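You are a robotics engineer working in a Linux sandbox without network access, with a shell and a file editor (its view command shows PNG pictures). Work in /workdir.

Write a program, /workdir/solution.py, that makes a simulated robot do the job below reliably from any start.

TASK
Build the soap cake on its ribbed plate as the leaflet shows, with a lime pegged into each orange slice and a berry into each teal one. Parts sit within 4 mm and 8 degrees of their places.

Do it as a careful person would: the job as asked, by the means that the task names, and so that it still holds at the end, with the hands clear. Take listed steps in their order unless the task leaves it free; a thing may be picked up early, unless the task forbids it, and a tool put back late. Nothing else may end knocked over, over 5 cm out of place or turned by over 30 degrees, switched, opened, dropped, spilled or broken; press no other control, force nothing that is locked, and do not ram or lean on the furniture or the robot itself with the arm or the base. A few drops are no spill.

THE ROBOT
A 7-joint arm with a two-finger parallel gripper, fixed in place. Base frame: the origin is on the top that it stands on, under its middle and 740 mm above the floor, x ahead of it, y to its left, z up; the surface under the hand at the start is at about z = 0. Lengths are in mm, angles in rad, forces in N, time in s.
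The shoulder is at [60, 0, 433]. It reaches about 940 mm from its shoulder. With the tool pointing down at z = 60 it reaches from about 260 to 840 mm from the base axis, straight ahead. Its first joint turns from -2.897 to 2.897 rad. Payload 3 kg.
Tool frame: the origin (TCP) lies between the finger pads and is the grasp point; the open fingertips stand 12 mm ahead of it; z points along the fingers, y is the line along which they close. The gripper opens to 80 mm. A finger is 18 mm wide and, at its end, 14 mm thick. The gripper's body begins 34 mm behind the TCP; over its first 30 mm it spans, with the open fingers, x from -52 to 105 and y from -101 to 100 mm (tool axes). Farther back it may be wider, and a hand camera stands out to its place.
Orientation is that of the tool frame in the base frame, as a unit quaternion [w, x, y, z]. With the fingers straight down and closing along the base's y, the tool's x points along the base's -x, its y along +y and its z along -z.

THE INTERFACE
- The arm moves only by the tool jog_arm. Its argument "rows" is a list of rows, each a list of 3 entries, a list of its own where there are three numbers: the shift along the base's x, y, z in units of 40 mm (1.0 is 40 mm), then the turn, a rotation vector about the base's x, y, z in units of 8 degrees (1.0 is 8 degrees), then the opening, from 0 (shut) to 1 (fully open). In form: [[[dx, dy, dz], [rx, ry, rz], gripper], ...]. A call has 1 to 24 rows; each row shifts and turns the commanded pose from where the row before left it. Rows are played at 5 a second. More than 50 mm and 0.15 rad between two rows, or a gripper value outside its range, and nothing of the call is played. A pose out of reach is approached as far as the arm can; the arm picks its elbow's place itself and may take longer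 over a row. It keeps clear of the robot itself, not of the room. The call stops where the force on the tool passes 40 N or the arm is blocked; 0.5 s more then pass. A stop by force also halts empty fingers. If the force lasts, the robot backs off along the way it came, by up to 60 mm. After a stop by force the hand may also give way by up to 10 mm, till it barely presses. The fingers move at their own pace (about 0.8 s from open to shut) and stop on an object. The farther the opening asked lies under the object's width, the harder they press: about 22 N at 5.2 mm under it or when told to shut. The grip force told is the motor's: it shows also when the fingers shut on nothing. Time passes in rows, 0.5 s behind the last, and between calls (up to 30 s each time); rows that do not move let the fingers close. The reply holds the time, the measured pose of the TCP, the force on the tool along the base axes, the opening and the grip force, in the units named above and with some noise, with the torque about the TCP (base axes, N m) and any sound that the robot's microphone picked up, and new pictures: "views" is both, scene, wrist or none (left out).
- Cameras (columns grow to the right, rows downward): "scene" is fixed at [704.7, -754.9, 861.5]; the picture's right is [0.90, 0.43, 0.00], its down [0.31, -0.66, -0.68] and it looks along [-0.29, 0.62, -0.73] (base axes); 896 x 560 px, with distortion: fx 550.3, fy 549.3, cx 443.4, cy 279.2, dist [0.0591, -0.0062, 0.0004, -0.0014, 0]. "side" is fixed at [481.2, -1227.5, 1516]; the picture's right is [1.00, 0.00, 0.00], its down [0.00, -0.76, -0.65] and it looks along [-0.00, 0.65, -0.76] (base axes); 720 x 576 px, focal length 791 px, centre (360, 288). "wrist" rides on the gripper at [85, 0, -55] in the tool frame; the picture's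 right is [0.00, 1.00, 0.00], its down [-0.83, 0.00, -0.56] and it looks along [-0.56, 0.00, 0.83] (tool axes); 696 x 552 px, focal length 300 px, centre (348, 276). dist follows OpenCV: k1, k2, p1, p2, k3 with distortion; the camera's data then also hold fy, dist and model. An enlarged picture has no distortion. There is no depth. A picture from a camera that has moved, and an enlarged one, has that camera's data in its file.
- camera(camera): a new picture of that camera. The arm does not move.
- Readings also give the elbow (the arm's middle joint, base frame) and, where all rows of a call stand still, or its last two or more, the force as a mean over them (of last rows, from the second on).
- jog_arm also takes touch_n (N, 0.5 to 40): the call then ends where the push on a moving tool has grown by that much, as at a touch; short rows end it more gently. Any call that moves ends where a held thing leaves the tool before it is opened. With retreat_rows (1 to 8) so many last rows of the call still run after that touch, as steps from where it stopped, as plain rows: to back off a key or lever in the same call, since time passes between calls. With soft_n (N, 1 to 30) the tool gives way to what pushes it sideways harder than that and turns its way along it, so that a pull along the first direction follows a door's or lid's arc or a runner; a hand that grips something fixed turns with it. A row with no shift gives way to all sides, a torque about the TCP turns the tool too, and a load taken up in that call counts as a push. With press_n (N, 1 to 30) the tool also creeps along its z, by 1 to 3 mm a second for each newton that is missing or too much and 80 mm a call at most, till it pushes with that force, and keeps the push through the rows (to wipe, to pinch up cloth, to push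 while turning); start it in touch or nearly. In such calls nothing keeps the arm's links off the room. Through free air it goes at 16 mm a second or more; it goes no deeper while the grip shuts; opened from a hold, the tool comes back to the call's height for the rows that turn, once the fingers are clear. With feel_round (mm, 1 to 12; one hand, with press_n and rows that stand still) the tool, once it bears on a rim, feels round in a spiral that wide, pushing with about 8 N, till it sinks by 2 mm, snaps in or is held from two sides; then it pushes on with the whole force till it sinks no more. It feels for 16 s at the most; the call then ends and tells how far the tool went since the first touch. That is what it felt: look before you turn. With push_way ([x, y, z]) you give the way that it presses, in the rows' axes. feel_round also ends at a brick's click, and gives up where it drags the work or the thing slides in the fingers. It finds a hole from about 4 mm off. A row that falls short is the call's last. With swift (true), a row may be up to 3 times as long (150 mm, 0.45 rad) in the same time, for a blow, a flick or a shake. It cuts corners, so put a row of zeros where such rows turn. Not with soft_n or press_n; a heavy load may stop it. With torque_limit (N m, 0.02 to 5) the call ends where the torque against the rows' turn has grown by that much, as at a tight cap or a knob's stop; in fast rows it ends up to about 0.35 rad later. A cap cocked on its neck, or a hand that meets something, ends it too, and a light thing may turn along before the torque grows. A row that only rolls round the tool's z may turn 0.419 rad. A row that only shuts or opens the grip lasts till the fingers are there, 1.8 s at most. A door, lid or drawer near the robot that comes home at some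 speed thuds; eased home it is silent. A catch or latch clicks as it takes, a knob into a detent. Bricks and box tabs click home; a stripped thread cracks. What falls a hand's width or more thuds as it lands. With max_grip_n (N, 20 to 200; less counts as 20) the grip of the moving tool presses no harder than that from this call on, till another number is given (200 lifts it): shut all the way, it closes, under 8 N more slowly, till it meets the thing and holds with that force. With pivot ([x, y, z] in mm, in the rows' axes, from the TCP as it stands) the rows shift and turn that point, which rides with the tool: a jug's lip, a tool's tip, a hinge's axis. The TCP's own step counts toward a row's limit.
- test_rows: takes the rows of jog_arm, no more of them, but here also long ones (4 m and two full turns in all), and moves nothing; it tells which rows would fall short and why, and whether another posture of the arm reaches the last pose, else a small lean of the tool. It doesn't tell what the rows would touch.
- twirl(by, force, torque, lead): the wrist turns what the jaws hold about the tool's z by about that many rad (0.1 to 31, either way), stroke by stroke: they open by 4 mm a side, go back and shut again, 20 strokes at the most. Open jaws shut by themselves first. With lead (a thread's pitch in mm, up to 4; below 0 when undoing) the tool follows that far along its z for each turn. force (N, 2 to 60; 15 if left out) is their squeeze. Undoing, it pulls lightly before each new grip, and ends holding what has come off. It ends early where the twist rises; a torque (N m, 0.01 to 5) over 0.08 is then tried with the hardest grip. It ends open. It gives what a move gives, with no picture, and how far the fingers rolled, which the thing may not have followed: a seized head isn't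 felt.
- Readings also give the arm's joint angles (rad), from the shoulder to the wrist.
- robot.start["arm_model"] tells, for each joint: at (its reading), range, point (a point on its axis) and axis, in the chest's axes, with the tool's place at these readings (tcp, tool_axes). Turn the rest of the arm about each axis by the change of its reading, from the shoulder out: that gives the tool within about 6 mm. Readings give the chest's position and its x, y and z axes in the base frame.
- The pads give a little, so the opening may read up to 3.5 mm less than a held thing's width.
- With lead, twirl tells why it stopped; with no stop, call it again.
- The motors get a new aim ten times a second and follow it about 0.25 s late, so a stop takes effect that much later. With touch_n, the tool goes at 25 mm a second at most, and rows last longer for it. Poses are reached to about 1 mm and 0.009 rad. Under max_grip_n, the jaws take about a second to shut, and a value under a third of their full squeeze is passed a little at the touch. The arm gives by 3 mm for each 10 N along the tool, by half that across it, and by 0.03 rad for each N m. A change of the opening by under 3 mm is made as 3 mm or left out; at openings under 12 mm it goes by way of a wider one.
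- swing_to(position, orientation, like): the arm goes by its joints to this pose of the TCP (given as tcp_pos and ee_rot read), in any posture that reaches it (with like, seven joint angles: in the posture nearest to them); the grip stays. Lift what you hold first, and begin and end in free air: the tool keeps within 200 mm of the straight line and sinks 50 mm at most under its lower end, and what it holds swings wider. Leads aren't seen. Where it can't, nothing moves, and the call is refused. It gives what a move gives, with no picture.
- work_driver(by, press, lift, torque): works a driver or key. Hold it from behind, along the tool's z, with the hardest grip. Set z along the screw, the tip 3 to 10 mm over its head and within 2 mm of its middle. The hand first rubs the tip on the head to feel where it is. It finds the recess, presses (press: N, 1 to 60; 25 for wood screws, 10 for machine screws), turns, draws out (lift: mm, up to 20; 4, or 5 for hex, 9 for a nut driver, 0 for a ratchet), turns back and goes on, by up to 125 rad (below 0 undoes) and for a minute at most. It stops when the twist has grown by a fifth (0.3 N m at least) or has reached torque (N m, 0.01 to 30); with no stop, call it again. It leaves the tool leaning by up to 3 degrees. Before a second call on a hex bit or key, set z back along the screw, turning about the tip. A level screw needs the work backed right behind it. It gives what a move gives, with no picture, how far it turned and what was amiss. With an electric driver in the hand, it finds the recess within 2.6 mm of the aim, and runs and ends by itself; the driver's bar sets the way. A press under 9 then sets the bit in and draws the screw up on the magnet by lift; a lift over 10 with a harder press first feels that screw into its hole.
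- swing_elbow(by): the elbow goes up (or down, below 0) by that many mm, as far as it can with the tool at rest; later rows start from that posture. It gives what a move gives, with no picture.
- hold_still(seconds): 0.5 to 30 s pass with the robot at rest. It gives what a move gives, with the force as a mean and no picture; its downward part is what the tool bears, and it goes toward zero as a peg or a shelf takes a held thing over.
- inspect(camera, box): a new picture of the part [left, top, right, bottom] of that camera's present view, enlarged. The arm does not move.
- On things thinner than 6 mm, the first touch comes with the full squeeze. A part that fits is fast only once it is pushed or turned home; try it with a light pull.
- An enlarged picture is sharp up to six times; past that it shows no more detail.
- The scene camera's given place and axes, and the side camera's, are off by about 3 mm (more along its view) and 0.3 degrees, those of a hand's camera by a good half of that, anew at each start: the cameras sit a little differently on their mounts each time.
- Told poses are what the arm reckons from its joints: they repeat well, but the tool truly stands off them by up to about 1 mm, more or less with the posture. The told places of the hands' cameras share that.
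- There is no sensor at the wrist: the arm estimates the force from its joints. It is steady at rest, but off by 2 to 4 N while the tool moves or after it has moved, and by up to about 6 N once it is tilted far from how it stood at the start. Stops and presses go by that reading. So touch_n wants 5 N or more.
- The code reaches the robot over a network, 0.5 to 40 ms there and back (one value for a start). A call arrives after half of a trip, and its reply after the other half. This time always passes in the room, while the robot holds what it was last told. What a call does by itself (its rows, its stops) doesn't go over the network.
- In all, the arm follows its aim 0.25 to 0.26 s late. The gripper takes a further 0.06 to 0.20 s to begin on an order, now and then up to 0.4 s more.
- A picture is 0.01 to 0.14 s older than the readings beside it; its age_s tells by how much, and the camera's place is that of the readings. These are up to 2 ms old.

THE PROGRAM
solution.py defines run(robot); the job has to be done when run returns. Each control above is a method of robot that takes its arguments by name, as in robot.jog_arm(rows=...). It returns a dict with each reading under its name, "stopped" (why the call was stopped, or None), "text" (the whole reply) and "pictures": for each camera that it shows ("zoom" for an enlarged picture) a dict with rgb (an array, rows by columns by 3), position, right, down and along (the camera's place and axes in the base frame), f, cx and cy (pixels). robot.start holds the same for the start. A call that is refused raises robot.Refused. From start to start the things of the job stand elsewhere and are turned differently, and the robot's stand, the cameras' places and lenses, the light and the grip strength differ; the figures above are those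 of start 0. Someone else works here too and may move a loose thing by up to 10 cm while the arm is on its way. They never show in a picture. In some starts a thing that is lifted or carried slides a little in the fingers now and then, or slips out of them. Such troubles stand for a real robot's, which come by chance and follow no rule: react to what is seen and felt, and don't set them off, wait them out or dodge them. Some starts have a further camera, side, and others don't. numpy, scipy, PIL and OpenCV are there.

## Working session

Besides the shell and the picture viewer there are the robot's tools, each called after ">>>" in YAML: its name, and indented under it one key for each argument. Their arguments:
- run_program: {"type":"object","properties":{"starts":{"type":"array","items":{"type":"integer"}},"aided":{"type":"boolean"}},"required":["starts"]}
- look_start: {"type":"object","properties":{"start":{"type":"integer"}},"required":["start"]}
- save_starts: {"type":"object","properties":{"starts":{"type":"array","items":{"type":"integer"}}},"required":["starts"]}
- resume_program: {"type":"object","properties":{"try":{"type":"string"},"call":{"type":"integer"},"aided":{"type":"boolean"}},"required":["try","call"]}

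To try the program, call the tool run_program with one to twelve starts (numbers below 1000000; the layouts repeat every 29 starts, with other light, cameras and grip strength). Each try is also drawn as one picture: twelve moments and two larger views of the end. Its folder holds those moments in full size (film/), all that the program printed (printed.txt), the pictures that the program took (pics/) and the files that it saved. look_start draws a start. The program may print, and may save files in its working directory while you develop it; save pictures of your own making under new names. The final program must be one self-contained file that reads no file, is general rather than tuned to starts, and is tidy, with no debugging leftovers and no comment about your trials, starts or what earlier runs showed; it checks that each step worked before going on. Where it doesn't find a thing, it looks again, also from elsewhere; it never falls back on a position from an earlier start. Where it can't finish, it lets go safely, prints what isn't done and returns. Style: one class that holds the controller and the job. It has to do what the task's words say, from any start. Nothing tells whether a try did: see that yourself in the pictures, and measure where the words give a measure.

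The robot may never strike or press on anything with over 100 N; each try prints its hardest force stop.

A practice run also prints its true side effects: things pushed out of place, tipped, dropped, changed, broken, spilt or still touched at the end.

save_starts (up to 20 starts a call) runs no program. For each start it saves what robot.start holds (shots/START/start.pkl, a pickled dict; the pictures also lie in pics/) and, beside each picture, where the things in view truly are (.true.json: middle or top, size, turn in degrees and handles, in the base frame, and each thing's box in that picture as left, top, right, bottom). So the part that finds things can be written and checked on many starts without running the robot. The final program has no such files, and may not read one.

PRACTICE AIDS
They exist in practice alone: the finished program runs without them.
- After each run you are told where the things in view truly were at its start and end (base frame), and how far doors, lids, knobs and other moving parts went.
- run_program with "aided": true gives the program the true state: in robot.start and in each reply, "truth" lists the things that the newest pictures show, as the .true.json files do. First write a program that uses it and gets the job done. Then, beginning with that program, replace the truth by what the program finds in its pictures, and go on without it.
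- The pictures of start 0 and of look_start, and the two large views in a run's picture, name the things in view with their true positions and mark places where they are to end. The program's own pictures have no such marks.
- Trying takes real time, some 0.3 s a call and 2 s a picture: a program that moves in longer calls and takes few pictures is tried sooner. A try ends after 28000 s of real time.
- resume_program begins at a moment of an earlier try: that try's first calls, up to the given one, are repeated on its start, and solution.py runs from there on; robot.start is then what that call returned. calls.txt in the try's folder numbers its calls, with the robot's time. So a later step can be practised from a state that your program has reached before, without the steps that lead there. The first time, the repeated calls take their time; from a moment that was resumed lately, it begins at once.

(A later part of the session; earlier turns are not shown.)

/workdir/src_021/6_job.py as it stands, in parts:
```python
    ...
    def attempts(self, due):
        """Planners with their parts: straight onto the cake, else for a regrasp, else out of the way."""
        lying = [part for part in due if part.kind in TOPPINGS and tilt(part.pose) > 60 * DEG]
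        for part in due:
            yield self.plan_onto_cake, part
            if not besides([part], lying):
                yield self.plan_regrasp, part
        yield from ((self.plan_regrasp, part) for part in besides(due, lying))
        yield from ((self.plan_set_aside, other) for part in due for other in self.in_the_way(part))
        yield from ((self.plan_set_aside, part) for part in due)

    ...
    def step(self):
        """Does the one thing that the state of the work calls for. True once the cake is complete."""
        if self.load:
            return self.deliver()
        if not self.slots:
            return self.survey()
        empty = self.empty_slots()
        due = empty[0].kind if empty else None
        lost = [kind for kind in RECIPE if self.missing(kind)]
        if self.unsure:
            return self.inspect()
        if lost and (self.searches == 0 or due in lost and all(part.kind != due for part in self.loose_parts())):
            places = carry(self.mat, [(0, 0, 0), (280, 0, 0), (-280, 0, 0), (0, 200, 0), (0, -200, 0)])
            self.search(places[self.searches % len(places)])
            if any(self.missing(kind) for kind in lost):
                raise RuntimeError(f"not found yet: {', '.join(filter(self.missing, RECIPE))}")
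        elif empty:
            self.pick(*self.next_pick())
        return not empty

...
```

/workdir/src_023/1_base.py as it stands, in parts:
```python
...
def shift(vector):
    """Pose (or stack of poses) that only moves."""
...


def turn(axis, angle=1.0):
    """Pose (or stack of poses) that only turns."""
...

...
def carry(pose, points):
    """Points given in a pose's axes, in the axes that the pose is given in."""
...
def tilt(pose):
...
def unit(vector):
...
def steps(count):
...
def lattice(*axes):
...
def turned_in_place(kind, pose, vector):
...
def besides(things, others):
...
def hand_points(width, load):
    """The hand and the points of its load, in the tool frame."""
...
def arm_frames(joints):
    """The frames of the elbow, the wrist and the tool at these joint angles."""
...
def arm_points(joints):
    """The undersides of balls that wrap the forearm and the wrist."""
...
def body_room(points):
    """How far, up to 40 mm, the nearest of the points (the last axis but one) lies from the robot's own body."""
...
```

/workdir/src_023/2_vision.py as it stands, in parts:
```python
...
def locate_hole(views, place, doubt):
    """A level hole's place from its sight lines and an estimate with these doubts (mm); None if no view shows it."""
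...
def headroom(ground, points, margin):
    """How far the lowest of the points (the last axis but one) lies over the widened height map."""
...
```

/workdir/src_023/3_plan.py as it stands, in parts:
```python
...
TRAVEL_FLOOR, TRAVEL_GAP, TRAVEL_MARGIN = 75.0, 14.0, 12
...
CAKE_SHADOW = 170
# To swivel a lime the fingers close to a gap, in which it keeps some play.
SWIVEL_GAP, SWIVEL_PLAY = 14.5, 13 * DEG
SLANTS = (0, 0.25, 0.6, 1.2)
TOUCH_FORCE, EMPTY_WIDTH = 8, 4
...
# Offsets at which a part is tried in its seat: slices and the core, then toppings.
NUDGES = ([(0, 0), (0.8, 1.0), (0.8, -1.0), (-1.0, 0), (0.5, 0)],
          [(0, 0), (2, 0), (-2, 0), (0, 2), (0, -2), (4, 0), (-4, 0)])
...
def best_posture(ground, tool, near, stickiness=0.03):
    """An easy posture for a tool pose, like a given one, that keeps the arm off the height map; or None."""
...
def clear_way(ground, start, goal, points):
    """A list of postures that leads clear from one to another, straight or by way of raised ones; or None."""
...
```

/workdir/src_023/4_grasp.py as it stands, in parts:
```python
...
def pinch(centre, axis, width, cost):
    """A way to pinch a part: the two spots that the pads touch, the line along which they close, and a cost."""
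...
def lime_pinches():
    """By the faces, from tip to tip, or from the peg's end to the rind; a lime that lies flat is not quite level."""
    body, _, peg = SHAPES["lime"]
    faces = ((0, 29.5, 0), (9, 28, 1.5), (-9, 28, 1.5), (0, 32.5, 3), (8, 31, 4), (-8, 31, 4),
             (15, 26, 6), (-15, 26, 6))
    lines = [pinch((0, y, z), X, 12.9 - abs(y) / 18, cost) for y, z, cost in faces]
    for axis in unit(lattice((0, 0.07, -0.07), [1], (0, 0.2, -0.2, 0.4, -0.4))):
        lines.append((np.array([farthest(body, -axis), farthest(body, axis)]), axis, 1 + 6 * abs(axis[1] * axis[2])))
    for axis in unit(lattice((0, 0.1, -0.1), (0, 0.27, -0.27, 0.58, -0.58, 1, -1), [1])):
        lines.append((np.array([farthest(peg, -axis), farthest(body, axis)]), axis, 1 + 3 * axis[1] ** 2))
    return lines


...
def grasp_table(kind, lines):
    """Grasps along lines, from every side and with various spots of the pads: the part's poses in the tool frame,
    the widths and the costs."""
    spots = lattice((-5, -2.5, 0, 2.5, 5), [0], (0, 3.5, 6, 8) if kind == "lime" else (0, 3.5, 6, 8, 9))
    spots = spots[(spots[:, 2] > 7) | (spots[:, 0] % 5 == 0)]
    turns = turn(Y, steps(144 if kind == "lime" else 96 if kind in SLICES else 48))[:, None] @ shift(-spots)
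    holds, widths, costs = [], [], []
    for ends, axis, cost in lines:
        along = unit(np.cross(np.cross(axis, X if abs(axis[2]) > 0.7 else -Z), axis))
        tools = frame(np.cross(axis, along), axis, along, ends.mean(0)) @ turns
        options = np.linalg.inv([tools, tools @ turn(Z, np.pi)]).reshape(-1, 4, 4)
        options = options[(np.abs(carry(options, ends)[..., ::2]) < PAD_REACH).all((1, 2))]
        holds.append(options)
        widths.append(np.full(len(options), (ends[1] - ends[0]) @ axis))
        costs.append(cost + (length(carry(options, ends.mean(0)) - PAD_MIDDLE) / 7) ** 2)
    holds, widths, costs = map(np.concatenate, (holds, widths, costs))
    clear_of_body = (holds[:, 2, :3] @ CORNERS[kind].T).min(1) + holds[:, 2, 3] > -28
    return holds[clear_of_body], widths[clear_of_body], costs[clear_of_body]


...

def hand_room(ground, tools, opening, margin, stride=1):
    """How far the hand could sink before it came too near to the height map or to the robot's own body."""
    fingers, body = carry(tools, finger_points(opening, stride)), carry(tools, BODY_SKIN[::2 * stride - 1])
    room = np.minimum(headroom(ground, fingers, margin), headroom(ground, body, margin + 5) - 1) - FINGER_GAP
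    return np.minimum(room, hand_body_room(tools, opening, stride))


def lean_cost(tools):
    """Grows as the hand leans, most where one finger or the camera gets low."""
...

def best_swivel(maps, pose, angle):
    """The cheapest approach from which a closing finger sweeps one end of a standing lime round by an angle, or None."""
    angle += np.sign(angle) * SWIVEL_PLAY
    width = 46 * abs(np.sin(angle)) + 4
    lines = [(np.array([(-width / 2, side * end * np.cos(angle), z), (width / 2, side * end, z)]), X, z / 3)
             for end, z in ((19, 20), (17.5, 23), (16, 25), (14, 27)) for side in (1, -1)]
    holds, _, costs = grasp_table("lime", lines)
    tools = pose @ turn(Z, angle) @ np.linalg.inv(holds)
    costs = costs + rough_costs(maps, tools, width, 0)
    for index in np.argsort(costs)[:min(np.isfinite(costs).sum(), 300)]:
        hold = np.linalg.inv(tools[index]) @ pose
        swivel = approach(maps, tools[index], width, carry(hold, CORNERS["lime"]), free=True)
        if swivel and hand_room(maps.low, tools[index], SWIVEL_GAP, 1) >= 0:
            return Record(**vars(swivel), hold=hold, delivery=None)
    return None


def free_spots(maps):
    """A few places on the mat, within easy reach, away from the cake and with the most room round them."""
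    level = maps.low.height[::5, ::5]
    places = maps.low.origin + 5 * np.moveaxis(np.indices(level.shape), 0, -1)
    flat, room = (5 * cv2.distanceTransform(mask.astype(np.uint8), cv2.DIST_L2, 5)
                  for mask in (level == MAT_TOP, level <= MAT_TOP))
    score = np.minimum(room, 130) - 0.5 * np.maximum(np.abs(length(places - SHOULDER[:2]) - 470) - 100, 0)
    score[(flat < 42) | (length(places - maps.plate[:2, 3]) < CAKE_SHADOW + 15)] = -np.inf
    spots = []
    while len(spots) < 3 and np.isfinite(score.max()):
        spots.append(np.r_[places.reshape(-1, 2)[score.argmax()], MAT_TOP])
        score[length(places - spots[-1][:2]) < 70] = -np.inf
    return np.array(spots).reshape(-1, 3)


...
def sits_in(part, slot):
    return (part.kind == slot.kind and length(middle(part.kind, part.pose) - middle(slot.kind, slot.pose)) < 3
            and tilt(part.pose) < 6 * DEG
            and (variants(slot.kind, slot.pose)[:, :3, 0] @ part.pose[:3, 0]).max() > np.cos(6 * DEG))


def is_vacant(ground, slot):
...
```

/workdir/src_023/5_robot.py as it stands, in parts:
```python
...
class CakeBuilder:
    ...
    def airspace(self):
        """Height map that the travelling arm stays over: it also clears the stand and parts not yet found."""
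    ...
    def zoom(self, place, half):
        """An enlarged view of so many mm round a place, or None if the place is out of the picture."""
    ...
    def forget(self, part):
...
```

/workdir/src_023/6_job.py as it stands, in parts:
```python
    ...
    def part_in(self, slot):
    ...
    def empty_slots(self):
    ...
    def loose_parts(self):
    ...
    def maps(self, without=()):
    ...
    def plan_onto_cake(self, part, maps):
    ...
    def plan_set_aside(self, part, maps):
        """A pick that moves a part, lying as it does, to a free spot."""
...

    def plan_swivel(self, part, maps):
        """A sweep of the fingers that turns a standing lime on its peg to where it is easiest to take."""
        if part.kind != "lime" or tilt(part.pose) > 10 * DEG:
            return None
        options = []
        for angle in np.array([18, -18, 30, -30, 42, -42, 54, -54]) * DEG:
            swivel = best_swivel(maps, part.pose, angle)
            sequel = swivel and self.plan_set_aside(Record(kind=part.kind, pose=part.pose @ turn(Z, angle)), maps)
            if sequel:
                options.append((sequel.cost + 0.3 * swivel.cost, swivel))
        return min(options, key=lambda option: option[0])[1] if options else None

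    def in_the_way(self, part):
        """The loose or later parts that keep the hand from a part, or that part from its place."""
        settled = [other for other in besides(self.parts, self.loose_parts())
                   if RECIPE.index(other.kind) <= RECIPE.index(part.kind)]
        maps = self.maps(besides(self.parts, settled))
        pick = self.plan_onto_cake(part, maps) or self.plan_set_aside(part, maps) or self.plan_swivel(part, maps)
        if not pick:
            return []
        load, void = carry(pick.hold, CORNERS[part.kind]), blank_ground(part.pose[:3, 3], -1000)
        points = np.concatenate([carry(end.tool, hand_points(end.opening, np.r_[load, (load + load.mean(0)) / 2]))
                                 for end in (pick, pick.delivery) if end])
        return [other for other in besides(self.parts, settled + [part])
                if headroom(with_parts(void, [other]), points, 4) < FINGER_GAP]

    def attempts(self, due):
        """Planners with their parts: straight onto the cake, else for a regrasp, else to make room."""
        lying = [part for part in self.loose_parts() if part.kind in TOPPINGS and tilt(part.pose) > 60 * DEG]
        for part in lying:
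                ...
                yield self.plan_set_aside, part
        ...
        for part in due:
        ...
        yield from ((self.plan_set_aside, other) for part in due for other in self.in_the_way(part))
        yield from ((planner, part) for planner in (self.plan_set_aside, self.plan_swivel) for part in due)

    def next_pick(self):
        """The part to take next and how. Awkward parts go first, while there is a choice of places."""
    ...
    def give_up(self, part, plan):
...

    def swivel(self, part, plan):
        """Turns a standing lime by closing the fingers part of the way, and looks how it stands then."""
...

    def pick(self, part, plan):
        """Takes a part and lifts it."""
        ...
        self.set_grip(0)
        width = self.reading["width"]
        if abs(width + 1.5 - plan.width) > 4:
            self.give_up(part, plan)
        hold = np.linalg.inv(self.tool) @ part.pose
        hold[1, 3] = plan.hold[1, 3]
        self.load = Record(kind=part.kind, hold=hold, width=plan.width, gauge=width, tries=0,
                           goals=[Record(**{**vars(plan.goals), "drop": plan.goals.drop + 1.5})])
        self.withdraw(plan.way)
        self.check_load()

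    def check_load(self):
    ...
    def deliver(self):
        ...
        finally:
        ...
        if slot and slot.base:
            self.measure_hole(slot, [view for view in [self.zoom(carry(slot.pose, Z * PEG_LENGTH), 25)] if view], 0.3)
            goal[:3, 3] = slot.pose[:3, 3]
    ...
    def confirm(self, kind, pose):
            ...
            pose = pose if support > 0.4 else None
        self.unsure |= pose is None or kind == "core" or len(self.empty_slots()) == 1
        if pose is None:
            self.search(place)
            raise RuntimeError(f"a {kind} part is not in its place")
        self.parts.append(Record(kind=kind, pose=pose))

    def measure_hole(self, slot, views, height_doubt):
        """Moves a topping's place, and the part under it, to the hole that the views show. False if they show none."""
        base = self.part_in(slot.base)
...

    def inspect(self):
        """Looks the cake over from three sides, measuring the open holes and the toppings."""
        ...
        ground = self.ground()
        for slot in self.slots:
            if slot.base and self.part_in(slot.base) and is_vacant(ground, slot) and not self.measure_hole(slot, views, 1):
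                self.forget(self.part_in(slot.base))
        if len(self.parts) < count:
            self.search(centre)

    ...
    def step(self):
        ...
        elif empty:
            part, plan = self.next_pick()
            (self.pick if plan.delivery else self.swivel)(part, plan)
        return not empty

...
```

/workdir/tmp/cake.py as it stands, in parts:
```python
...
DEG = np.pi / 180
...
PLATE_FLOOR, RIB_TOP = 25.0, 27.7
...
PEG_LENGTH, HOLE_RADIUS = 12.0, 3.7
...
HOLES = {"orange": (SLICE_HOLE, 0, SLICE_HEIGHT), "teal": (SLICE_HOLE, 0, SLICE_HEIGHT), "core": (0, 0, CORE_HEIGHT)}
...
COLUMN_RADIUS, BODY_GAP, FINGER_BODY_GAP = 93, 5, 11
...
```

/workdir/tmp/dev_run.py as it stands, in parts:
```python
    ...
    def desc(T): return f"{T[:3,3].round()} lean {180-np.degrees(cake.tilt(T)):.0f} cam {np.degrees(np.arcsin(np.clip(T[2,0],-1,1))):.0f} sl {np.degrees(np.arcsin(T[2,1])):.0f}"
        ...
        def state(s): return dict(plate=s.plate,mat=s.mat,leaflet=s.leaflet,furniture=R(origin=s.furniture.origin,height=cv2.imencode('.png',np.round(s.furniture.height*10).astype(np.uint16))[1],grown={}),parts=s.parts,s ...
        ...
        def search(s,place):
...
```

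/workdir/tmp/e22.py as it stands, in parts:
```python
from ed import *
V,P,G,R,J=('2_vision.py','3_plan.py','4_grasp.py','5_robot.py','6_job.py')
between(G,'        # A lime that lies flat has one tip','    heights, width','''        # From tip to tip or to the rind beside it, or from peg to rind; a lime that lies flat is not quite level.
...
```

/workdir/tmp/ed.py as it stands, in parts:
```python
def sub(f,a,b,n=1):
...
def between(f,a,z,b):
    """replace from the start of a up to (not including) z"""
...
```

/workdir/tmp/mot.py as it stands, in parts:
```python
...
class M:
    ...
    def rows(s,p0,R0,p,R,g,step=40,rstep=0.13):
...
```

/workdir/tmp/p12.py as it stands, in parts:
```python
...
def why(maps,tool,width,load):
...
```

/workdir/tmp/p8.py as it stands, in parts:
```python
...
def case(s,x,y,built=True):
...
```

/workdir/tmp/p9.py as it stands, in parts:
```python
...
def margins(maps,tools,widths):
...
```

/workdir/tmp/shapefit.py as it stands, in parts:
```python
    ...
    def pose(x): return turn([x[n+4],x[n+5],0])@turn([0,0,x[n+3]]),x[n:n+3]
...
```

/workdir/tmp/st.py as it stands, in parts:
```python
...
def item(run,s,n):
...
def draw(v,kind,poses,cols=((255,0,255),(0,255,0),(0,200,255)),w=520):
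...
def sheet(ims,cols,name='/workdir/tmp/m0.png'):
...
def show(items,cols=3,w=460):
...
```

```bash
cd /workdir/runs && for f in */log.txt; do awk -v f=${f%/log.txt} '/PICK lime.* t0 .*ROUGH/{p=1; s=f" "$0; sub(/->.*/,"",s); gsub(/  +/," ",s); printf "%s", s; next} p&&/closed/{printf " | closed %s",$3} p&&/check_load/{s=$0; gsub(/  +/," ",s); sub(/.*#[0-9]+/,"",s); printf " |%s",s; p=0; print ""} p&&/rec lime/{s=$0; gsub(/  +/," ",s); sub(/sup.*/,"",s); print " |" s; p=0} p&&/###/{print " | " $0; p=0}' $f; done | cut -c1-230; cd ../tmp; python lg.py 023 16 -a 900 1060 | grep -v "fit check\|REFUSED" | cut -c1-150 | head -24; python lg.py 023 12 -a 617 870 | grep -v "REFUSED" | cut -c1-150 | head -40
```

```text
015_start12 639 PICK lime [178.6 -37.8 25.1] t0 h163 cost 3.0 ROUGH w41/67 [181. -37. 37.] lean 45 cam 45 sl -0  |    655 ### Setback: the arm cannot go straight down here.
015_start12 655 PICK lime [179.2 -37.6 25.1] t0 h162 cost 6.0 ROUGH w44/70 [178. -38. 46.] lean 30 cam -30 sl -0  |    671 ### Setback: the arm cannot go straight down here.
015_start12 671 PICK lime [178.3 -37.8 25.3] t0 h162 cost 6.7 ROUGH w41/67 [181. -37. 37.] lean 45 cam 45 sl -0  |    686 ### Setback: the arm cannot go straight down here.
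015_start12 686 PICK lime [179. -37.7 25.3] t0 h162 cost 7.3 ROUGH w41/67 [184. -37. 43.] lean 30 cam -30 sl -0  | closed 0.0 |    730 ### Setback: the fingers missed a lime part.
017_start8 518 PICK lime [ 192.1 -125.7 24.7] t0 h-46 cost 1.8 ROUGH w22/48 [ 194. -125. 40.] lean 35 cam 35 sl -0  | closed 11.0 | 584 rec lime [570.9 287.3 25.5] t0 h111 
017_start8 616 PICK lime [186.9 11. 15.3] t0 h140 cost 3.1 ROUGH w22/48 [189. 12. 30.] lean 53 cam 53 sl -0  | closed 11.5 | 670 rec lime [568.6 289.2 24.6] t0 h-111 
022_start12 1018 PICK lime [178.8 -37.9 25. ] t0 h162 cost 5.0 ROUGH w35/61 [185. -35. 43.] lean 53 cam 53 sl 0 way [44. 20.]  | closed 0.5 |   1049 ### Setback: the fingers missed a lime part.
022_start13 694 PICK lime [179.7 6.2 16.1] t0 h85 cost 5.4 ROUGH w14/20 [183. 6. 31.] lean 55 cam 55 sl -0 way [25. 1.]  | 748 rec lime [180.1 5.7 16.3] t0 h85 
022_start13 862 PICK lime [180. 6. 16.2] t0 h85 cost 5.3 ROUGH w26/52 [185. 8. 33.] lean 57 cam 57 sl 0 way [22. 11.]  | closed 7.3 | 929 rec lime [611.2 245.3 15.2] t98 h27 
022_start2 1394 PICK lime [160.7 -79. 25.6] t0 h-30 cost 5.0 ROUGH w35/61 [170. -77. 41.] lean 47 cam 47 sl 0 way [60. 13.]  | closed 3.0 |   1439 ### Setback: the fingers missed a lime part.
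 905 ### Setback: no clear way for the arm.
 905 PICK lime [194. -39.9 24.6] t0 h-19 cost 11.7 w46/54 [197. -41. 30.] lean 23 cam -23 sl -0 -> [423. 127. 52.] t5 l17 5s #112 call 686
 911 ### Setback: no clear way for the arm.
 911 PICK lime [194. -39.9 24.6] t0 h-19 cost 13.3 w45/59 [192. -37. 30.] lean 23 cam -20 sl 11 way [ 5. 15.] -> [631. 236. 9.] t0 l23 12s #113 call 6
 922 ### Setback: no clear way for the arm.
 922 PICK SWIVEL lime [194. -39.9 24.6] t0 h-19 open 72 [207. -39. 41.] lean 10 cam -10 sl -0 az -86 cost 6.3 24s #114 call 688
 956 fit reach_for lime #115 d [-0.6 -0.5 0.1] r [ 0. -0.1 -0.2] sup 1.04
 962 descend to 0.0 short 0.5 err [ 0.2 -0.1] 0.3deg F [ 0. -2.3 0.5]
 994 rec lime [141.4 -35.7 16.8] t168 h-35 sup 1.03 n3 #116
 1023 rec lime [141.6 -35.5 16.9] t168 h145 sup 1.04 n2 #118
 1023 ### Setback: no grasp for any lime part.
 1040 rec lime [141.8 -35.7 17.4] t168 h145 sup 1.03 n2 #120
 1040 ### Setback: no grasp for any lime part.
 1058 rec lime [141.4 -35.6 16.9] t169 h145 sup 1.04 n2 #122
 1058 ### Setback: no grasp for any lime part.
 1058 CUT #123 6
 1058 ### The cake is complete.
 617 hole measure_hole #82 [-0.4 -0.1 -0.2]
 617 hole measure_hole #83 [-0.1 -0.5 -0.2]
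 617 hole measure_hole #84 [ 0.1 -0.4 -0.1]
 617 hole measure_hole #85 [ 0.3 -0. 0.1]
 617 hole measure_hole #86 [-0.1 0.1 0.1]
 617 hole measure_hole #87 [-0.6 -0.6 0.2]
 617 hole measure_hole #88 [-0.3 0.2 0. ]
 617 hole measure_hole #89 [-0.3 -0.2 -0. ]
 617 hole measure_hole #90 [-0.3 -0.2 0.3]
 617 PICK lime [ 315.8 -299.3 17.3] t95 h103 cost 6.1 w46/72 [ 314. -303. 24.] lean 15 cam -15 sl 0 -> [506. 128. 53.] t5 l75 2s #91 call 493
 625 fit reach_for lime #92 d [-0.3 0. -0.2] r [-0. 0. -0.1] sup 1.05
 632 descend to 0.0 short 0.1 err [-0.3 0.4] 0.4deg F [-1.4 2.5 0.6]
 633 closed 45.8 23.4
 636 fit check_load lime #93 d [-0.7 -0.1 0.8] r [ 0.8 2.1 -0.4] sup 0.90
 636 stopped swing_to the held thing left the tool; the commanded pose is now the measured one [-1.7, 0.0, -0.9]
 643 SEARCH [ 314. -306. 184.] {'lime': 1}
 654 ### Setback: a lime part slipped out of the fingers.
 654 PICK lime [ 379.2 -142. 28.9] t0 h-106 cost 0.0 w13/39 [ 379. -142. 46.] lean 0 cam 0 sl -0 -> [506. 128. 53.] t0 l0 1s #94 call 519
 660 fit reach_for lime #95 d [ 0.5 0.7 -0. ] r [-0. -0. 0.3] sup 1.05
 666 descend to 0.0 short -0.0 err [-0. -0.1] 0.3deg F [-1.1 2. 0.6]
 668 closed 11.0 22.2
 671 fit check_load lime #96 d [-0.4 0.2 -0.1] r [ 0.2 -1.6 0.2] sup 0.61
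 675 fit check_load lime #97 d [ 0.1 2.5 -0. ] r [-8.6 0. 0.8] sup 0.65
 675 ### Setback: a lime part slid in the fingers.
 678 fit check_load lime #98 d [0. 0.1 0. ] r [-0.8 0. 0. ] sup 0.63
 678 hole measure_hole #99 [0.1 0.5 0. ]
 684 descend [506. 129. 86.] lean 10 cam 2 sl -10 to -0.7 short 0.1 err [ 0.6 -0.6] 0.3deg F [-1.2 -0.4 3.2]
 687 fit confirm lime #100 d [ 0.4 0.2 -0.1] r [ 0.3 -0.5 -0.6] sup 1.04
 687 PICK lime [224. 4.4 25.2] t0 h106 cost 5.6 w13/39 [225. 5. 42.] lean 13 cam -13 sl -0 way [92. 26.] -> [424. 44. 53.] t0 l12 1s #101 call 546
 696 fit reach_for lime #102 d [-0.3 0.1 0. ] r [ 0. 0.1 -0.8] sup 1.06
 705 descend to 0.0 short -0.4 err [-0.1 -0.2] 0.4deg F [0.2 1.6 0.3]
 706 closed 10.8 22.1
 710 fit check_load lime #103 d [ 0.1 -0.6 0.4] r [ 0.8 -0.8 -0.7] sup 0.69
 716 fit check_load lime #104 d [-0. -0.1 -0.4] r [ 0.1 -1.6 0.1] sup 0.74
 716 hole measure_hole #105 [-0.1 -0.1 -0. ]
 721 descend [424. 44. 85.] lean 10 cam -10 sl 1 to -0.7 short 12.0 err [-0.1 -0.5] 0.3deg F [-2. 1. -1.8] STOP
 722 fit check_load lime #106 d [-0.1 -1.3 -0.2] r [ 5.2 -1.6 -0.8] sup 0.72
 726 descend [426. 46. 85.] lean 11 cam -8 sl 7 to -0.7 short 1.1 err [0.5 0.1] 0.3deg F [-1. 0.2 1.6] STOP
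 730 fit confirm lime #107 d [1.4 0.8 0.5] r [0.2 0.1 0.5] sup 1.03
 730 PICK SWIVEL lime [178.6 -37.9 25.3] t0 h163 open 72 [192. -37. 42.] lean 20 cam -20 sl 0 az -84 cost 3.6 23s #108 call 578
```

```bash
cd /workdir/tmp && cat > p17.py <<'E'
from p14 import *
HARD=[(1,175,11),(2,160,-79),(8,187,11),(12,179,-38),(16,194,-40),(21,167,-37),(24,166,-6)]
body=SHAPES['lime'][0]
def fams():
    F={}
    for h in (0,3.5):
        for sk in (0,8,14):
            F[f'tips h{h} s{sk}']=[(np.array([(0,-22.8,12.6+h),(0,22.8,12.6+h)]),carry(turn(Z,s*sk*DEG),Y),0) for s in ((1,-1) if sk else (1,))]
    for sk in (10,20,28):
        F[f'face s{sk}']=[pinch((0,y,z),carry(turn(Z,s*sk*DEG),X),12.9+18*np.sin(sk*DEG),0) for s in (1,-1) for y,z in ((0,29.5),(0,32),(5,29),(-5,29))]
    return F
if __name__=='__main__':
  T={n:grasp_table('lime',L) for n,L in fams().items()}
  for ci in map(int,sys.argv[1:]):
    b,p=case(*HARD[ci],False); maps=b.maps(b.loose_parts()); print('==',HARD[ci])
    for n,(holds,widths,costs) in T.items():
        tools=p.pose@np.linalg.inv(holds); sel=np.flatnonzero(np.isfinite(lean_cost(tools)))
        M=np.concatenate([margins(maps,tools[q],widths[q]) for q in np.array_split(sel,len(sel)//500+1)]); o=np.argsort(-M.min(1))
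        if M[o[0]].min()<-3: continue
        good=o[M[o].min(1)>=0]; C=collections.Counter(); first=None
        for i in good[::max(1,len(good)//25)]:
            w=why(maps,tools[sel[i]],widths[sel[i]],carry(holds[sel[i]],CORNERS['lime'])).split()[0]; C[w]+=1
            if w=='OK' and first is None: first=i
        i=o[0] if first is None else first; print(f'  {n:14s} n{len(good)}',M[i].round(1),desc(tools[sel[i]]),dict(C))
E
(python p17.py 0 1 2 3 > s1.txt 2>&1 & python p17.py 4 5 6 > s2.txt 2>&1; wait); cat s1.txt s2.txt
```

```text
== (1, 175, 11)
  face s20       n41 [14.1  3.7  3.6] lean 58 cam 58 sl -0 {'OK': 41}
  face s28       n44 [25.6  5.4  6.1] lean 60 cam 60 sl -0 {'OK': 43, 'hover': 1}
== (2, 160, -79)
== (8, 187, 11)
  face s10       n0 [13.  -1.2 -0. ] lean 63 cam 63 sl 0 {}
  face s20       n97 [17.7  6.4  5.6] lean 53 cam 53 sl 0 {'OK': 33}
  face s28       n137 [22.6  8.4  7.6] lean 55 cam 55 sl 0 {'OK': 26, 'hover': 2}
== (12, 179, -38)
  tips h0 s0     n0 [ 2.6  1.3 -2.4] lean 23 cam -23 sl 0 {}
  tips h0 s8     n0 [ 4.3 -2.  -2.7] lean 25 cam -25 sl 0 {}
  tips h3.5 s0   n0 [ 5.6 -0.6  0.3] lean 25 cam -25 sl 0 {}
  tips h3.5 s8   n0 [ 6.7  0.4 -0.4] lean 25 cam -25 sl 0 {}
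  tips h3.5 s14  n0 [ 5.9 -0.3 -2.2] lean 25 cam -25 sl 0 {}
== (16, 194, -40)
  tips h0 s0     n14 [3.8 7.8 4.3] lean 20 cam -20 sl -0 {'OK': 13, 'room': 1}
  tips h0 s8     n0 [-2.3 18.9 -1. ] lean 15 cam -15 sl -0 {}
  tips h3.5 s0   n25 [6.7 6.1 6.9] lean 23 cam -23 sl -0 {'OK': 18, 'room': 4, 'hover': 3}
  tips h3.5 s8   n3 [ 0.9 17.3  1.7] lean 18 cam -18 sl -0 {'OK': 3}
== (21, 167, -37)
  face s10       n0 [10.1 -1.1 -0.3] lean 27 cam -27 sl 0 {}
  face s20       n0 [10.1 -1.1 -1.8] lean 27 cam -27 sl 0 {}
== (24, 166, -6)
```

```bash
cd /workdir/tmp && cat > p18.py <<'E'
from p17 import *
T={n:grasp_table('lime',L) for n,L in fams().items()}
for ci in map(int,sys.argv[1:]):
    b,p=case(*HARD[ci],False); maps=b.maps(b.loose_parts()); print('==',HARD[ci]); rows=[]
    for n,(holds,widths,costs) in T.items():
        tools=p.pose@np.linalg.inv(holds); sel=np.flatnonzero(np.isfinite(lean_cost(tools)))
        M=np.concatenate([margins(maps,tools[q],widths[q]) for q in np.array_split(sel,len(sel)//500+1)])
        for sg in (1,-1):
            i=np.where(tools[sel,2,0]*sg>0,M.min(1),-99).argmax(); t=tools[sel[i]]; P=carry(t,BODY_SKIN)
            lo=BODY_SKIN[headroom(maps.low,P[:,None],6).argmin()]; k=body_room(P[:,None]).argmin()
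            rows.append((M[i].min(),f'  {n:14s} {M[i].round(1)} {desc(t)} tcp {t[:3,3].round()} low {lo.round()} near {BODY_SKIN[k].round()} at {P[k].round()}'))
    for r in sorted(rows)[::-1][:5]: print(r[1])
E
(python p18.py 1 > s1.txt 2>&1 & python p18.py 6 3 > s2.txt 2>&1; wait); cat s1.txt s2.txt | sed 's/\. / /g; s/  */ /g'; grep -h "test_rows" ../runs/*/log.txt | sed 's/^ *[0-9]* *//' | cut -c1-330 | sort | uniq -c | sort -rn | head -4
```

```text
== (2, 160, -79)
 tips h0 s14 [ 2.4 -3.9 -5 ] lean 25 cam -25 sl 0 tcp [163 -80 27.] low [108 -13 -46.] near [-19 48 -34.] at [ 147 -125 66.]
 face s28 [13.3 -5 -5 ] lean 53 cam 53 sl -0 tcp [169 -70 38.] low [-52 -5 -42.] near [ 6 102 -50.] at [145 35 73.]
 face s10 [ 9.3 -4.7 -5 ] lean 70 cam 70 sl -0 tcp [168 -69 41.] low [-52 5 -42.] near [-19 88 -42.] at [129 23 37.]
 tips h3.5 s14 [ 5.7 -5.6 -5 ] lean 27 cam -27 sl 0 tcp [163 -80 30.] low [108 -13 -46.] near [-52 -16 -42.] at [142 -57 92.]
 tips h3.5 s8 [ 6.3 -5 -6.1] lean 27 cam -27 sl 0 tcp [166 -81 31.] low [108 -13 -46.] near [-19 48 -34.] at [ 147 -125 70.]
== (24, 166, -6)
 face s28 [ 0.4 -7.9 -7.1] lean 58 cam 58 sl 0 tcp [173 -16 40.] low [-52 -16 -42.] near [108 -13 -46.] at [150 -11 156.]
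 tips h3.5 s0 [-6.6 -4.5 -8.2] lean 25 cam -25 sl -0 tcp [172 -4 26.] low [108 13 -46.] near [-52 -16 -67.] at [150 6 109.]
 face s20 [ 0.4 -7.9 -8.3] lean 58 cam 58 sl 0 tcp [172 -17 40.] low [-52 -16 -42.] near [108 -13 -46.] at [150 -9 156.]
 tips h3.5 s8 [ 5.1 -4.8 -8.5] lean 28 cam -28 sl -0 tcp [172 -5 31.] low [108 13 -46.] near [-52 -16 -55.] at [149 8 104.]
 tips h0 s8 [ 1.6 -8.3 -8.5] lean 28 cam -28 sl -0 tcp [172 -5 28.] low [108 13 -46.] near [-52 -16 -55.] at [149 8 100.]
== (12, 179, -38)
 tips h3.5 s8 [ 6.7 0.4 -0.4] lean 25 cam -25 sl 0 tcp [184 -39 31.] low [108 -13 -46.] near [-52 16 -42.] at [153 -50 91.]
 tips h3.5 s0 [ 5.6 -0.6 0.3] lean 25 cam -25 sl 0 tcp [186 -40 30.] low [108 -13 -46.] near [-52 16 -42.] at [153 -47 90.]
 tips h3.5 s14 [ 5.9 -0.3 -2.2] lean 25 cam -25 sl 0 tcp [181 -38 31.] low [108 -13 -46.] near [-52 16 -42.] at [151 -52 91.]
 tips h0 s0 [ 2.6 1.3 -2.4] lean 23 cam -23 sl 0 tcp [186 -40 27.] low [108 -13 -46.] near [-52 16 -42.] at [151 -46 86.]
 tips h0 s8 [ 4.3 -2 -2.7] lean 25 cam -25 sl 0 tcp [182 -38 29.] low [108 -13 -46.] near [-52 16 -42.] at [150 -49 89.]
     14 test_rows would fall short: row 1, 2, 3 (row 1: the arm would meet the robot's body; short by 6.0 mm and 0.0 rad; another posture of the arm reaches the last pose)
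      5 test_rows would fall short: row 1, 2, 3 (row 1: the arm would meet the robot's body; short by 7.0 mm and 0.0 rad; no clear posture reaches the last pose from here; it does with the tool turned by [-0.07, 0.209, 0.14] rad about the base axes)
      2 test_rows would fall short: row 1, 2, 3 (row 1: the arm would meet the robot's body; short by 8.0 mm and 0.0 rad; another posture of the arm reaches the last pose)
      1 test_rows would fall short: row 3 (row 3: the arm would meet the robot's body; short by 4.0 mm and 0.0 rad; no clear posture reaches the last pose from here; it does with the tool turned by [-0.07, 0.209, 0.122] rad about the base axes)
```

```bash
cd /workdir/tmp && python lg.py 023 16 -a 478 640 | grep -v "REFUSED\|SEARCH\|not found" | cut -c1-140 | head -32; grep -h "descend \[" ../runs/02[23]_start*/log.txt | grep -c .; for f in ../runs/02[123]_start*/log.txt; do awk -v f=${f#../runs/} '/PICK/{if(n>0)print f,k,g,l,s; n=0; s=""; k=$3; g=$0; sub(/.*->/,"",g); sub(/\].*/,"]",g); gsub(/ +/," ",g)} /descend \[/&&(k=="orange"||k=="teal"||k=="core"){match($0,/to -?[0-9.]+ short -?[0-9.]+/); split(substr($0,RSTART,RLENGTH),a," "); match($0,/lean [0-9]+/); l=substr($0,RSTART,RLENGTH); s=s" "a[4]; if(a[4]-a[2]>2.2)n++}' $f; done | sed 's/.log.txt//' | head -40
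```

```text
 530 rec orange [521.7 139. 85.2] t0 h-32 sup 0.41 n3 #48
 559 rec orange [529.2 148.4 100.7] t99 h12 sup 0.12 n3 #49
 559 rec orange [521.9 139.2 85.1] t0 h-31 sup 0.46 n3 #50
 559 PICK orange [521.9 139.2 85.1] t0 h-31 cost 0.0 w53/79 [522. 139. 93.] lean 0 cam 0 sl 0 -> [426. 46. 25.] t0 l0 1s #51 call 441
 566 fit reach_for orange #52 d [-0.4 0.6 0. ] r [0. 0. 0.1] sup 0.81
 571 descend to 0.0 short -0.0 err [0.1 0.2] 0.2deg F [ 1.1 -0.5 -0.7]
 573 closed 53.0 24.3
 575 fit check_load orange #53 d [-1.2 -0.1 0.4] r [-0.3 0.1 -0.3] sup 0.76
 580 fit check_load orange #54 d [-4.2 -0.8 8.8] r [ 2.6 -12.9 -0.9] sup 0.64
 580 ### Setback: a orange part slid in the fingers.
 584 fit check_load orange #55 d [ 0. 0.2 -0.2] r [-0.1 0. -0.3] sup 0.54
 590 descend [425. 47. 63.] lean 13 cam 13 sl 2 to -0.7 short -0.8 err [-0.4 -0.2] 0.4deg F [ 1.4 -0.4 -1.2]
 594 hole confirm #56 [-1.7 1.2 -0. ]
 594 PICK teal [706.4 466.2 25.4] t11 h-30 cost 4.0 w53/79 [707. 466. 45.] lean 23 cam 23 sl -2 -> [522. 86. 25.] t0 l34 1s #57 call 468
 603 fit reach_for teal #58 d [-0.5 -0. 0.5] r [-0. -0. 0.2] sup 1.02
 610 descend to 0.0 short -0.3 err [ 0.6 -0.1] 0.4deg F [ 3. 0.6 -0.8]
 611 closed 52.6 23.8
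 614 fit check_load teal #59 d [0.2 0. 0.4] r [0.4 1.3 0.2] sup 0.54
 625 fit check_load teal #60 d [-0.4 0.1 0.1] r [-0. -0.3 0.1] sup 0.54
 635 descend [521. 83. 65.] lean 33 cam 33 sl 0 to -0.7 short -0.4 err [-0.1 -0.9] 0.3deg F [-0.6 -1.4 1.8]
 638 hole confirm #61 [ 0.2 -0.4 0. ]
 638 PICK teal [666.9 245.2 28.8] t0 h135 cost 0.6 w53/79 [667. 245. 37.] lean 4 cam -4 sl -0 -> [466. 142. 25.] t0 l4 1s #62 call 495
478
022_start11 orange  [505. 126. 25.] lean 1  2.4 0.2
022_start12 teal  [409. 86. 25.] lean 1  2.2 1.4
022_start17 teal  [228. 151. 25.] lean 45  2.8 3.2 3.9 4.4 4.4
022_start17 teal  [228. 151. 25.] lean 40  3.4 3.0 3.9 3.7 3.5
022_start18 orange  [506. 126. 25.] lean 1  2.6 3.0 3.0 0.6
022_start18 teal  [522. 86. 25.] lean 45  2.7 2.6 1.8
022_start22 orange  [506. 47. 25.] lean 36  2.7 2.5 2.3 2.4 2.1
022_start25 orange  [ 55. -434. 25.] lean 36  2.5 2.4 2.6 2.8 2.9
022_start27 teal  [466. 30. 25.] lean 8  3.5 3.1 0.4
022_start6 teal  [465. 142. 25.] lean 7  3.4 0.6
023_start1 orange  [425. 47. 25.] lean 34  2.6 2.3 2.9 0.2
023_start11 teal  [522. 87. 25.] lean 12  2.3 -0.0
023_start16 orange  [426. 125. 25.] lean 0  3.7 0.0
023_start16 teal  [410. 86. 25.] lean 0  2.5 -0.2
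023_start22 orange  [506. 47. 25.] lean 37  2.8 2.2 3.1 3.5 3.1
023_start22 teal  [466. 143. 25.] lean 43  1.6
023_start27 teal  [522. 86. 25.] lean 1  1.7 2.8 3.5 0.9
```

```bash
cd /workdir/tmp && grep -A10 INSPECT ../runs/023_start16/log.txt | cut -c1-100 | head -24 | sed 's/  */ /g' | paste - - ; sed -n '/^def locate_hole/,/^def [a-k]/p' ../src/2_vision.py | head -48; grep -n "stopped" ../runs/023_start2[23]/log.txt | grep -v "changed by as much" | cut -c1-260 | head
```

```text
 266 INSPECT	 282 hole measure_hole #39 [-0.1 -1.7 -0.4]
 282 hole measure_hole #40 [ 0.7 0.1 -0.7]	 282 hole measure_hole #41 [ 0.7 0.1 -0.5]
 282 SEARCH [706. 241. 0.] {'orange': 1}	 335 rec orange [707.8 -25.7 41.3] t172 h10 sup 0.13 n3 #42
 335 rec orange [474.7 128.1 12.8] t90 h90 sup 0.00 n4 #43	 335 ### Setback: not found yet: orange.
 335 SEARCH [ 308. -152. 0.] {'orange': 1}	 361 ### Setback: not found yet: orange.
 361 SEARCH [367. 187. 0.] {'orange': 1}	--
 790 INSPECT	 806 hole measure_hole #83 [ 0.3 0.2 -0.4]
 806 hole measure_hole #84 [ 0.5 0.3 -0.8]	 806 hole measure_hole #85 [-0.1 0.1 -0.3]
 806 hole measure_hole #86 [-0.2 -0.2 -0.8]	 806 hole measure_hole #87 [-0.3 -1.3 1.6]
 806 hole measure_hole #88 [ 0.2 -0.2 -0.5]	 806 hole measure_hole #89 [-0.1 -0. -0.1]
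 806 hole measure_hole #90 [-0.4 -0.1 -0.5]	 806 hole measure_hole #91 [ 0. -0.3 -0.5]
 806 PICK lime [595.5 5. 25. ] t0 h-13 cost 0.0 w13/39 [595. 5. 42.] lean 0 cam 0 sl -0 ->	
def locate_hole(views, place, doubt):
    """A level hole's place from its sight lines and an estimate with these doubts (mm); None if no view shows it."""
    matrix = np.diag(np.array(doubt, float) ** -2)
    pull, sightings = matrix @ place, 0
    for view in views:
        seen = find_hole(view, place)
        if seen is not None:
            ray = unit(seen - view.camera[:3, 3])
            across = (np.eye(3) - np.outer(ray, ray)) / 0.25 ** 2
            matrix, pull, sightings = matrix + across, pull + across @ seen, sightings + 1
    return np.linalg.solve(matrix, pull) if sightings else None


def hole_evidence(views, kind, pose):
../runs/023_start22/log.txt:252:   993   stopped jog_arm stopped in row 1: the force on the tool passed its limit at 40 N (the readings are from after the stop); the commanded pose is now the measured one [-1.6, 0.9, 0.0]
../runs/023_start23/log.txt:224:   898   stopped jog_arm stopped in row 4: the force on the tool passed its limit at 40 N (the readings are from after the stop); the commanded pose is now the measured one [0.7, -1.8, 2.5]
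```

```bash
cd /workdir/tmp && sed -n 245,255p ../runs/023_start22/log.txt | cut -c1-150 | sed 's/  */ /g'; sed -n 218,227p ../runs/023_start23/log.txt | cut -c1-150 | sed 's/  */ /g'; python - <<'E'
import glob,re,numpy as np
for f in sorted(glob.glob('/workdir/runs/02[123]_start*/log.txt')):
    L=open(f).read().split('INSPECT')[1:]
    for blk in L:
        z=[]
        for l in blk.split('\n')[1:]:
            if 'hole measure_hole' in l and '[' in l: z.append(float(re.findall(r'-?\d+\.?\d*',l.split('[')[1])[2]))
            elif 'fit' not in l and 'REFUSED' not in l and 'hole' not in l: break
        if len(z)>=8: z=np.array(z); print(f.split('/')[3][:3]+'/'+f.split('start')[1][:-8],f'{np.median(z):.1f}+{(z-np.median(z)).max():.1f}',end='; ')
E
```

```text
 972 fit reach_for cream #155 d [ 0.2 -1.9 0. ] r [-0. 0. 2.] sup 0.97
 978 descend to 0.0 short 0.0 err [0.2 0.2] 0.3deg F [-0.2 0.4 0.6] 
 979 closed 30.7 21.0
 982 fit check_load cream #156 d [-0.3 0.2 -0.4] r [-0.1 0.1 -0. ] sup 0.69
 988 fit check_load cream #157 d [ 0. 0.2 -0.2] r [-0. -0.2 -0. ] sup 0.73
 988 hole measure_hole #158 [ 0.7 -0.3 0. ]
 993 descend [466. 86. 94.] lean 8 cam 8 sl 0 to 1.3 short 2.9 err [ 0.1 -0.8] 0.2deg F [-2. 0.4 4.2] 
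 993 stopped jog_arm stopped in row 1: the force on the tool passed its limit at 40 N (the readings are from after the stop); the commanded pose i
 996 fit confirm cream #159 d [ 0.2 -0.8 0.1] r [-0.1 -0.2 0.8] sup 0.95
 996 INSPECT
 1012 fit inspect lime #160 d [ 0.4 -0. -0.3] r [-1.7 0.6 -0.1] sup 0.87
 889 stopped jog_arm stopped in row 4: the force on the tool changed by as much as was asked; the commanded pose now lies on the row's line, as fa
 891 descend [537. 80. 78.] lean 11 cam 9 sl 6 to 4.2 short 16.5 err [ 0.5 -0.9] 0.3deg F [ 1.1 -1.8 1.9] STOP
 892 fit check_load lime #132 d [-0.1 -0. 0.1] r [0.2 0. 0.1] sup 0.62
 894 stopped jog_arm stopped in row 3: the force on the tool changed by as much as was asked; the commanded pose now lies on the row's line, as fa
 895 descend [540. 83. 78.] lean 11 cam 8 sl 6 to 4.2 short 16.6 err [-0.1 0.2] 0.2deg F [-0.5 -3.6 2.5] STOP
 897 fit check_load lime #133 d [-0.1 0. 0.1] r [-0.2 -0.3 -0.2] sup 0.64
 898 stopped jog_arm stopped in row 4: the force on the tool passed its limit at 40 N (the readings are from after the stop); the commanded pose i
 899 descend [535. 84. 78.] lean 11 cam 9 sl 6 to 4.2 short 16.6 err [ 0.1 -0.5] 0.3deg F [ 0.7 -1.8 2.5] STOP
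 901 fit check_load lime #134 d [-0.1 -0. 0.1] r [ 0.5 -0.1 0. ] sup 0.62
 902 stopped jog_arm stopped in row 4: the force on the tool changed by as much as was asked; the commanded pose now lies on the row's line, as fa
022/11 -0.6+0.3; 022/12 -0.2+0.3; 022/13 -0.4+0.2; 022/17 -0.4+2.2; 022/17 0.1+2.0; 022/17 0.0+0.1; 022/17 -0.1+2.0; 022/18 -0.5+0.3; 022/2 0.0+0.3; 022/22 -0.4+2.4; 022/23 -0.4+0.4; 022/25 -0.7+0.3; 022/26 -0.9+0.2; 022/27 -0.3+0.2; 022/6 -1.3+0.3; 023/1 -0.1+0.3; 023/11 -0.5+0.3; 023/12 0.0+0.3; 023/16 -0.5+2.1; 023/2 -0.1+0.3; 023/22 -1.0+2.1; 023/23 0.0+0.2; 023/27 -0.6+0.3; 023/28 -0.7+0.2; 023/4 -0.2+0.2; 023/6 -1.0+0.9; 023/8 -0.6+0.3; 
```

```bash
cd /workdir/tmp && grep -n "descend \[516\|descend \[51[57]" ../runs/023_start22/log.txt | head -1 | cut -c1-60; python - <<'E'
from st import *
d=item('023',22,32); v=d.views[0]; ims=[cv2.resize(v.image,(520,412),interpolation=cv2.INTER_AREA)]
d=item('023',22,30); v=d.views[0]; ims.append(draw(v,'orange',[d.after]))
sheet(ims,2)
E
```

```text
35:   197   descend [516.  34.  67.] lean 37 cam 37 sl -1 to
```

View /workdir/tmp/m0.png

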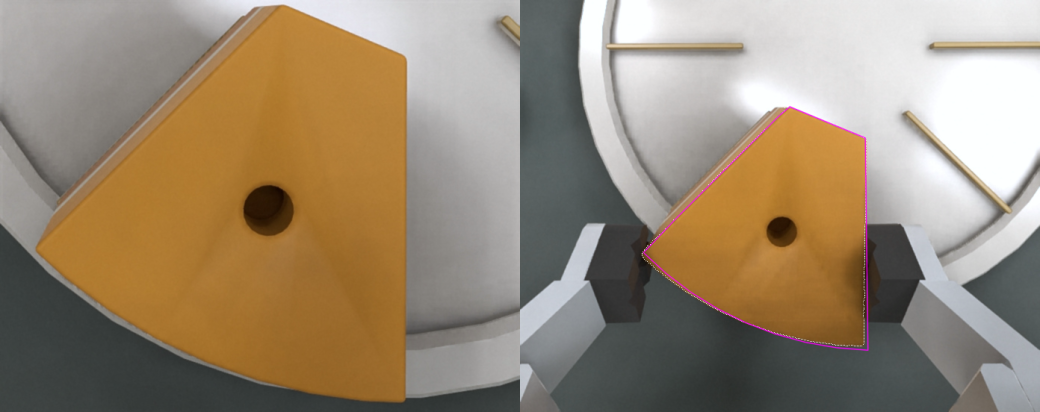

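```bash
cd /workdir/tmp && python - <<'E'
from ed import *
# --- no swivel
between('4_grasp.py','def best_swivel(','def free_spots(','')
between('6_job.py','    def plan_swivel(','    def in_the_way(','')
between('6_job.py','    def swivel(','    def pick(','')
sub('6_job.py',' or self.plan_set_aside(part, maps) or self.plan_swivel(part, maps)',' or self.plan_set_aside(part, maps)')
sub('6_job.py','for end in (pick, pick.delivery) if end])','for end in (pick, pick.delivery)])')
sub('6_job.py','yield from ((planner, part) for planner in (self.plan_set_aside, self.plan_swivel) for part in due)','yield from ((self.plan_set_aside, part) for part in due)')
sub('6_job.py','''            part, plan = self.next_pick()
            (self.pick if plan.delivery else self.swivel)(part, plan)
''','''            self.pick(*self.next_pick())
''')
sub('3_plan.py','''# To swivel a lime the fingers close to a gap, in which it keeps some play.
SWIVEL_GAP, SWIVEL_PLAY = 14.5, 13 * DEG
''','')
# --- skewed faces, high tips, outer pad spots
sub('4_grasp.py','''    for axis in unit(lattice((0, 0.07, -0.07), [1]''','''    for skew, z in lattice(np.array([12, -12, 20, -20]) * DEG, (29.5, 32)):
        lines.append(pinch((0, 0, z), carry(turn(Z, skew), X), 12.9 + 18 * abs(np.sin(skew)), 12 * abs(skew) + z - 28))
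    lines += [(np.array([(0, -22.7, 16), (0, 22.7, 16)]), carry(turn(Z, skew * DEG), Y), 7) for skew in (0, 7, -7)]
    for axis in unit(lattice((0, 0.07, -0.07), [1]''')
between('4_grasp.py','    spots = lattice((-5, -2.5','    turns = turn(Y, steps(144','''    rim = [(-6.4, 0, 9.4), (6.4, 0, 9.4)] if kind == "lime" else lattice((-5, -2.5, 0, 2.5, 5), [0], [9])
    spots = np.r_[lattice((-5, 0, 5), [0], (0, 3.5, 6, 8)), lattice((-2.5, 2.5), [0], [8]), rim]
''')
sub('4_grasp.py','''def hand_room(ground''','''def squared(kind, hold, width):
    """The hold and the width once the fingers have closed: they turn a lime's faces square to the pads."""
    if kind != "lime" or abs(hold[1, 0]) < 0.8:
        return hold, width
    return turned_in_place(kind, hold, np.cross(hold[:3, 0], Y) / hold[1, 0]), min(width, 12.9)


def hand_room(ground''')
sub('6_job.py','''        width = self.reading["width"]
        if abs(width + 1.5 - plan.width) > 4:
            self.give_up(part, plan)
        hold = np.linalg.inv(self.tool) @ part.pose
        hold[1, 3] = plan.hold[1, 3]
        self.load = Record(kind=part.kind, hold=hold, width=plan.width, gauge=width, tries=0,
''','''        hold = np.linalg.inv(self.tool) @ part.pose
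        hold[1, 3] = plan.hold[1, 3]
        hold, width = squared(part.kind, hold, plan.width)
        if not width - 6 < self.reading["width"] < plan.width + 2.5:
            self.give_up(part, plan)
        self.load = Record(kind=part.kind, hold=hold, width=width, gauge=self.reading["width"], tries=0,
''')
# --- seating
sub('3_plan.py','''NUDGES = ([(0, 0), (0.8, 1.0), (0.8, -1.0), (-1.0, 0), (0.5, 0)],''','''NUDGES = ([(0, 0), (0.8, 1), (0.8, -1), (-1, 0), (2, 0), (-0.6, 1.8), (-0.6, -1.8), (1.6, 2.3), (1.6, -2.3), (0.5, 0)],''')
sub('4_grasp.py','''            and tilt(part.pose) < 6 * DEG
''','''            and tilt(part.pose) < 6 * DEG and (slot.base is not None or part.pose[2, 3] < slot.pose[2, 3] + 1.3)
''')
sub('6_job.py','''        self.unsure |= pose is None or kind == "core" or len(self.empty_slots()) == 1
        if pose is None:
            self.search(place)
            raise RuntimeError(f"a {kind} part is not in its place")
        self.parts.append(Record(kind=kind, pose=pose))
''','''        if pose is None:
            self.unsure = True
            self.search(place)
            raise RuntimeError(f"a {kind} part is not in its place")
        self.parts.append(Record(kind=kind, pose=pose))
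        self.unsure |= all(slot.kind != kind for slot in self.empty_slots())
''')
between('6_job.py','    def measure_hole(','    def inspect(','''    def measure_holes(self, slots, views, height_doubt):
        """Moves toppings' places, and the parts under them, to the holes that the views show.

        Returns the parts whose holes do not show. What all holes stand too high or too low by is the camera's error.
        """
        bases, unseen = [self.part_in(slot.base) for slot in slots], []
        for slot, base in zip(slots, bases):
            hole = carry(base.pose, HOLES[base.kind])
            seen = locate_hole(views, hole, (3, 3, height_doubt))
            if seen is None:
                unseen.append(base)
            else:
                base.pose, slot.pose[:3, 3] = shift(seen - hole) @ base.pose, seen - Z * PEG_LENGTH
        found = besides(bases, unseen)
        error = np.median([base.pose[2, 3] - PLATE_FLOOR for base in found] + [0])
        for base in found:
            base.pose = shift(-Z * error) @ base.pose
        return unseen

''')
sub('6_job.py','''self.measure_hole(slot, [view for view in [self.zoom(carry(slot.pose, Z * PEG_LENGTH), 25)] if view], 0.3)''','''view = self.zoom(carry(slot.pose, Z * PEG_LENGTH), 25)
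            self.measure_holes([slot], [view] if view else [], 0.3)''')
sub('6_job.py','''        for slot in self.slots:
            if slot.base and self.part_in(slot.base) and is_vacant(ground, slot) and not self.measure_hole(slot, views, 1):
                self.forget(self.part_in(slot.base))
''','''        vacant = [slot for slot in self.slots if slot.base and self.part_in(slot.base) and is_vacant(ground, slot)]
        self.parts = besides(self.parts, self.measure_holes(vacant, views, 1))
''')
E
sh build.sh; cat > p19.py <<'E'
from sim import *
b=state('023',16,112); b.failed=[]; part=[p for p in b.loose_parts() if p.kind=='lime'][0]; maps=b.maps([part])
p=b.plan_onto_cake(part,maps); print(desc(p.tool),p.cost,p.way,p.hover,b.joints)
g=b.airspace(); pts=hand_points(p.opening,[])
def room(a,c):
    j=np.linspace(a,c,20); P,arm=carry(arm_frames(j)[2],pts),arm_points(j)
    return np.array([headroom(g,P,TRAVEL_MARGIN),headroom(g,arm,TRAVEL_MARGIN)+10,body_room(P)-BODY_GAP,body_room(arm)-BODY_GAP]).round().astype(int)
print(clear_way(g,b.joints,p.hover,pts)); print(room(b.joints,p.hover))
for z in (200,300):
    t=arm_frames(p.hover)[2]; r=best_posture(g,shift(Z*(z-t[2,3]))@t,p.hover,3.); print(r); 
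    if r is not None: print(room(r,p.hover)[2:])
E
python p19.py
```

```text
Traceback (most recent call last):
  File "/workdir/tmp/p19.py", line 3, in <module>
    p=b.plan_onto_cake(part,maps); print(desc(p.tool),p.cost,p.way,p.hover,b.joints)
                                              ^^^^^^
AttributeError: 'NoneType' object has no attribute 'tool'
```

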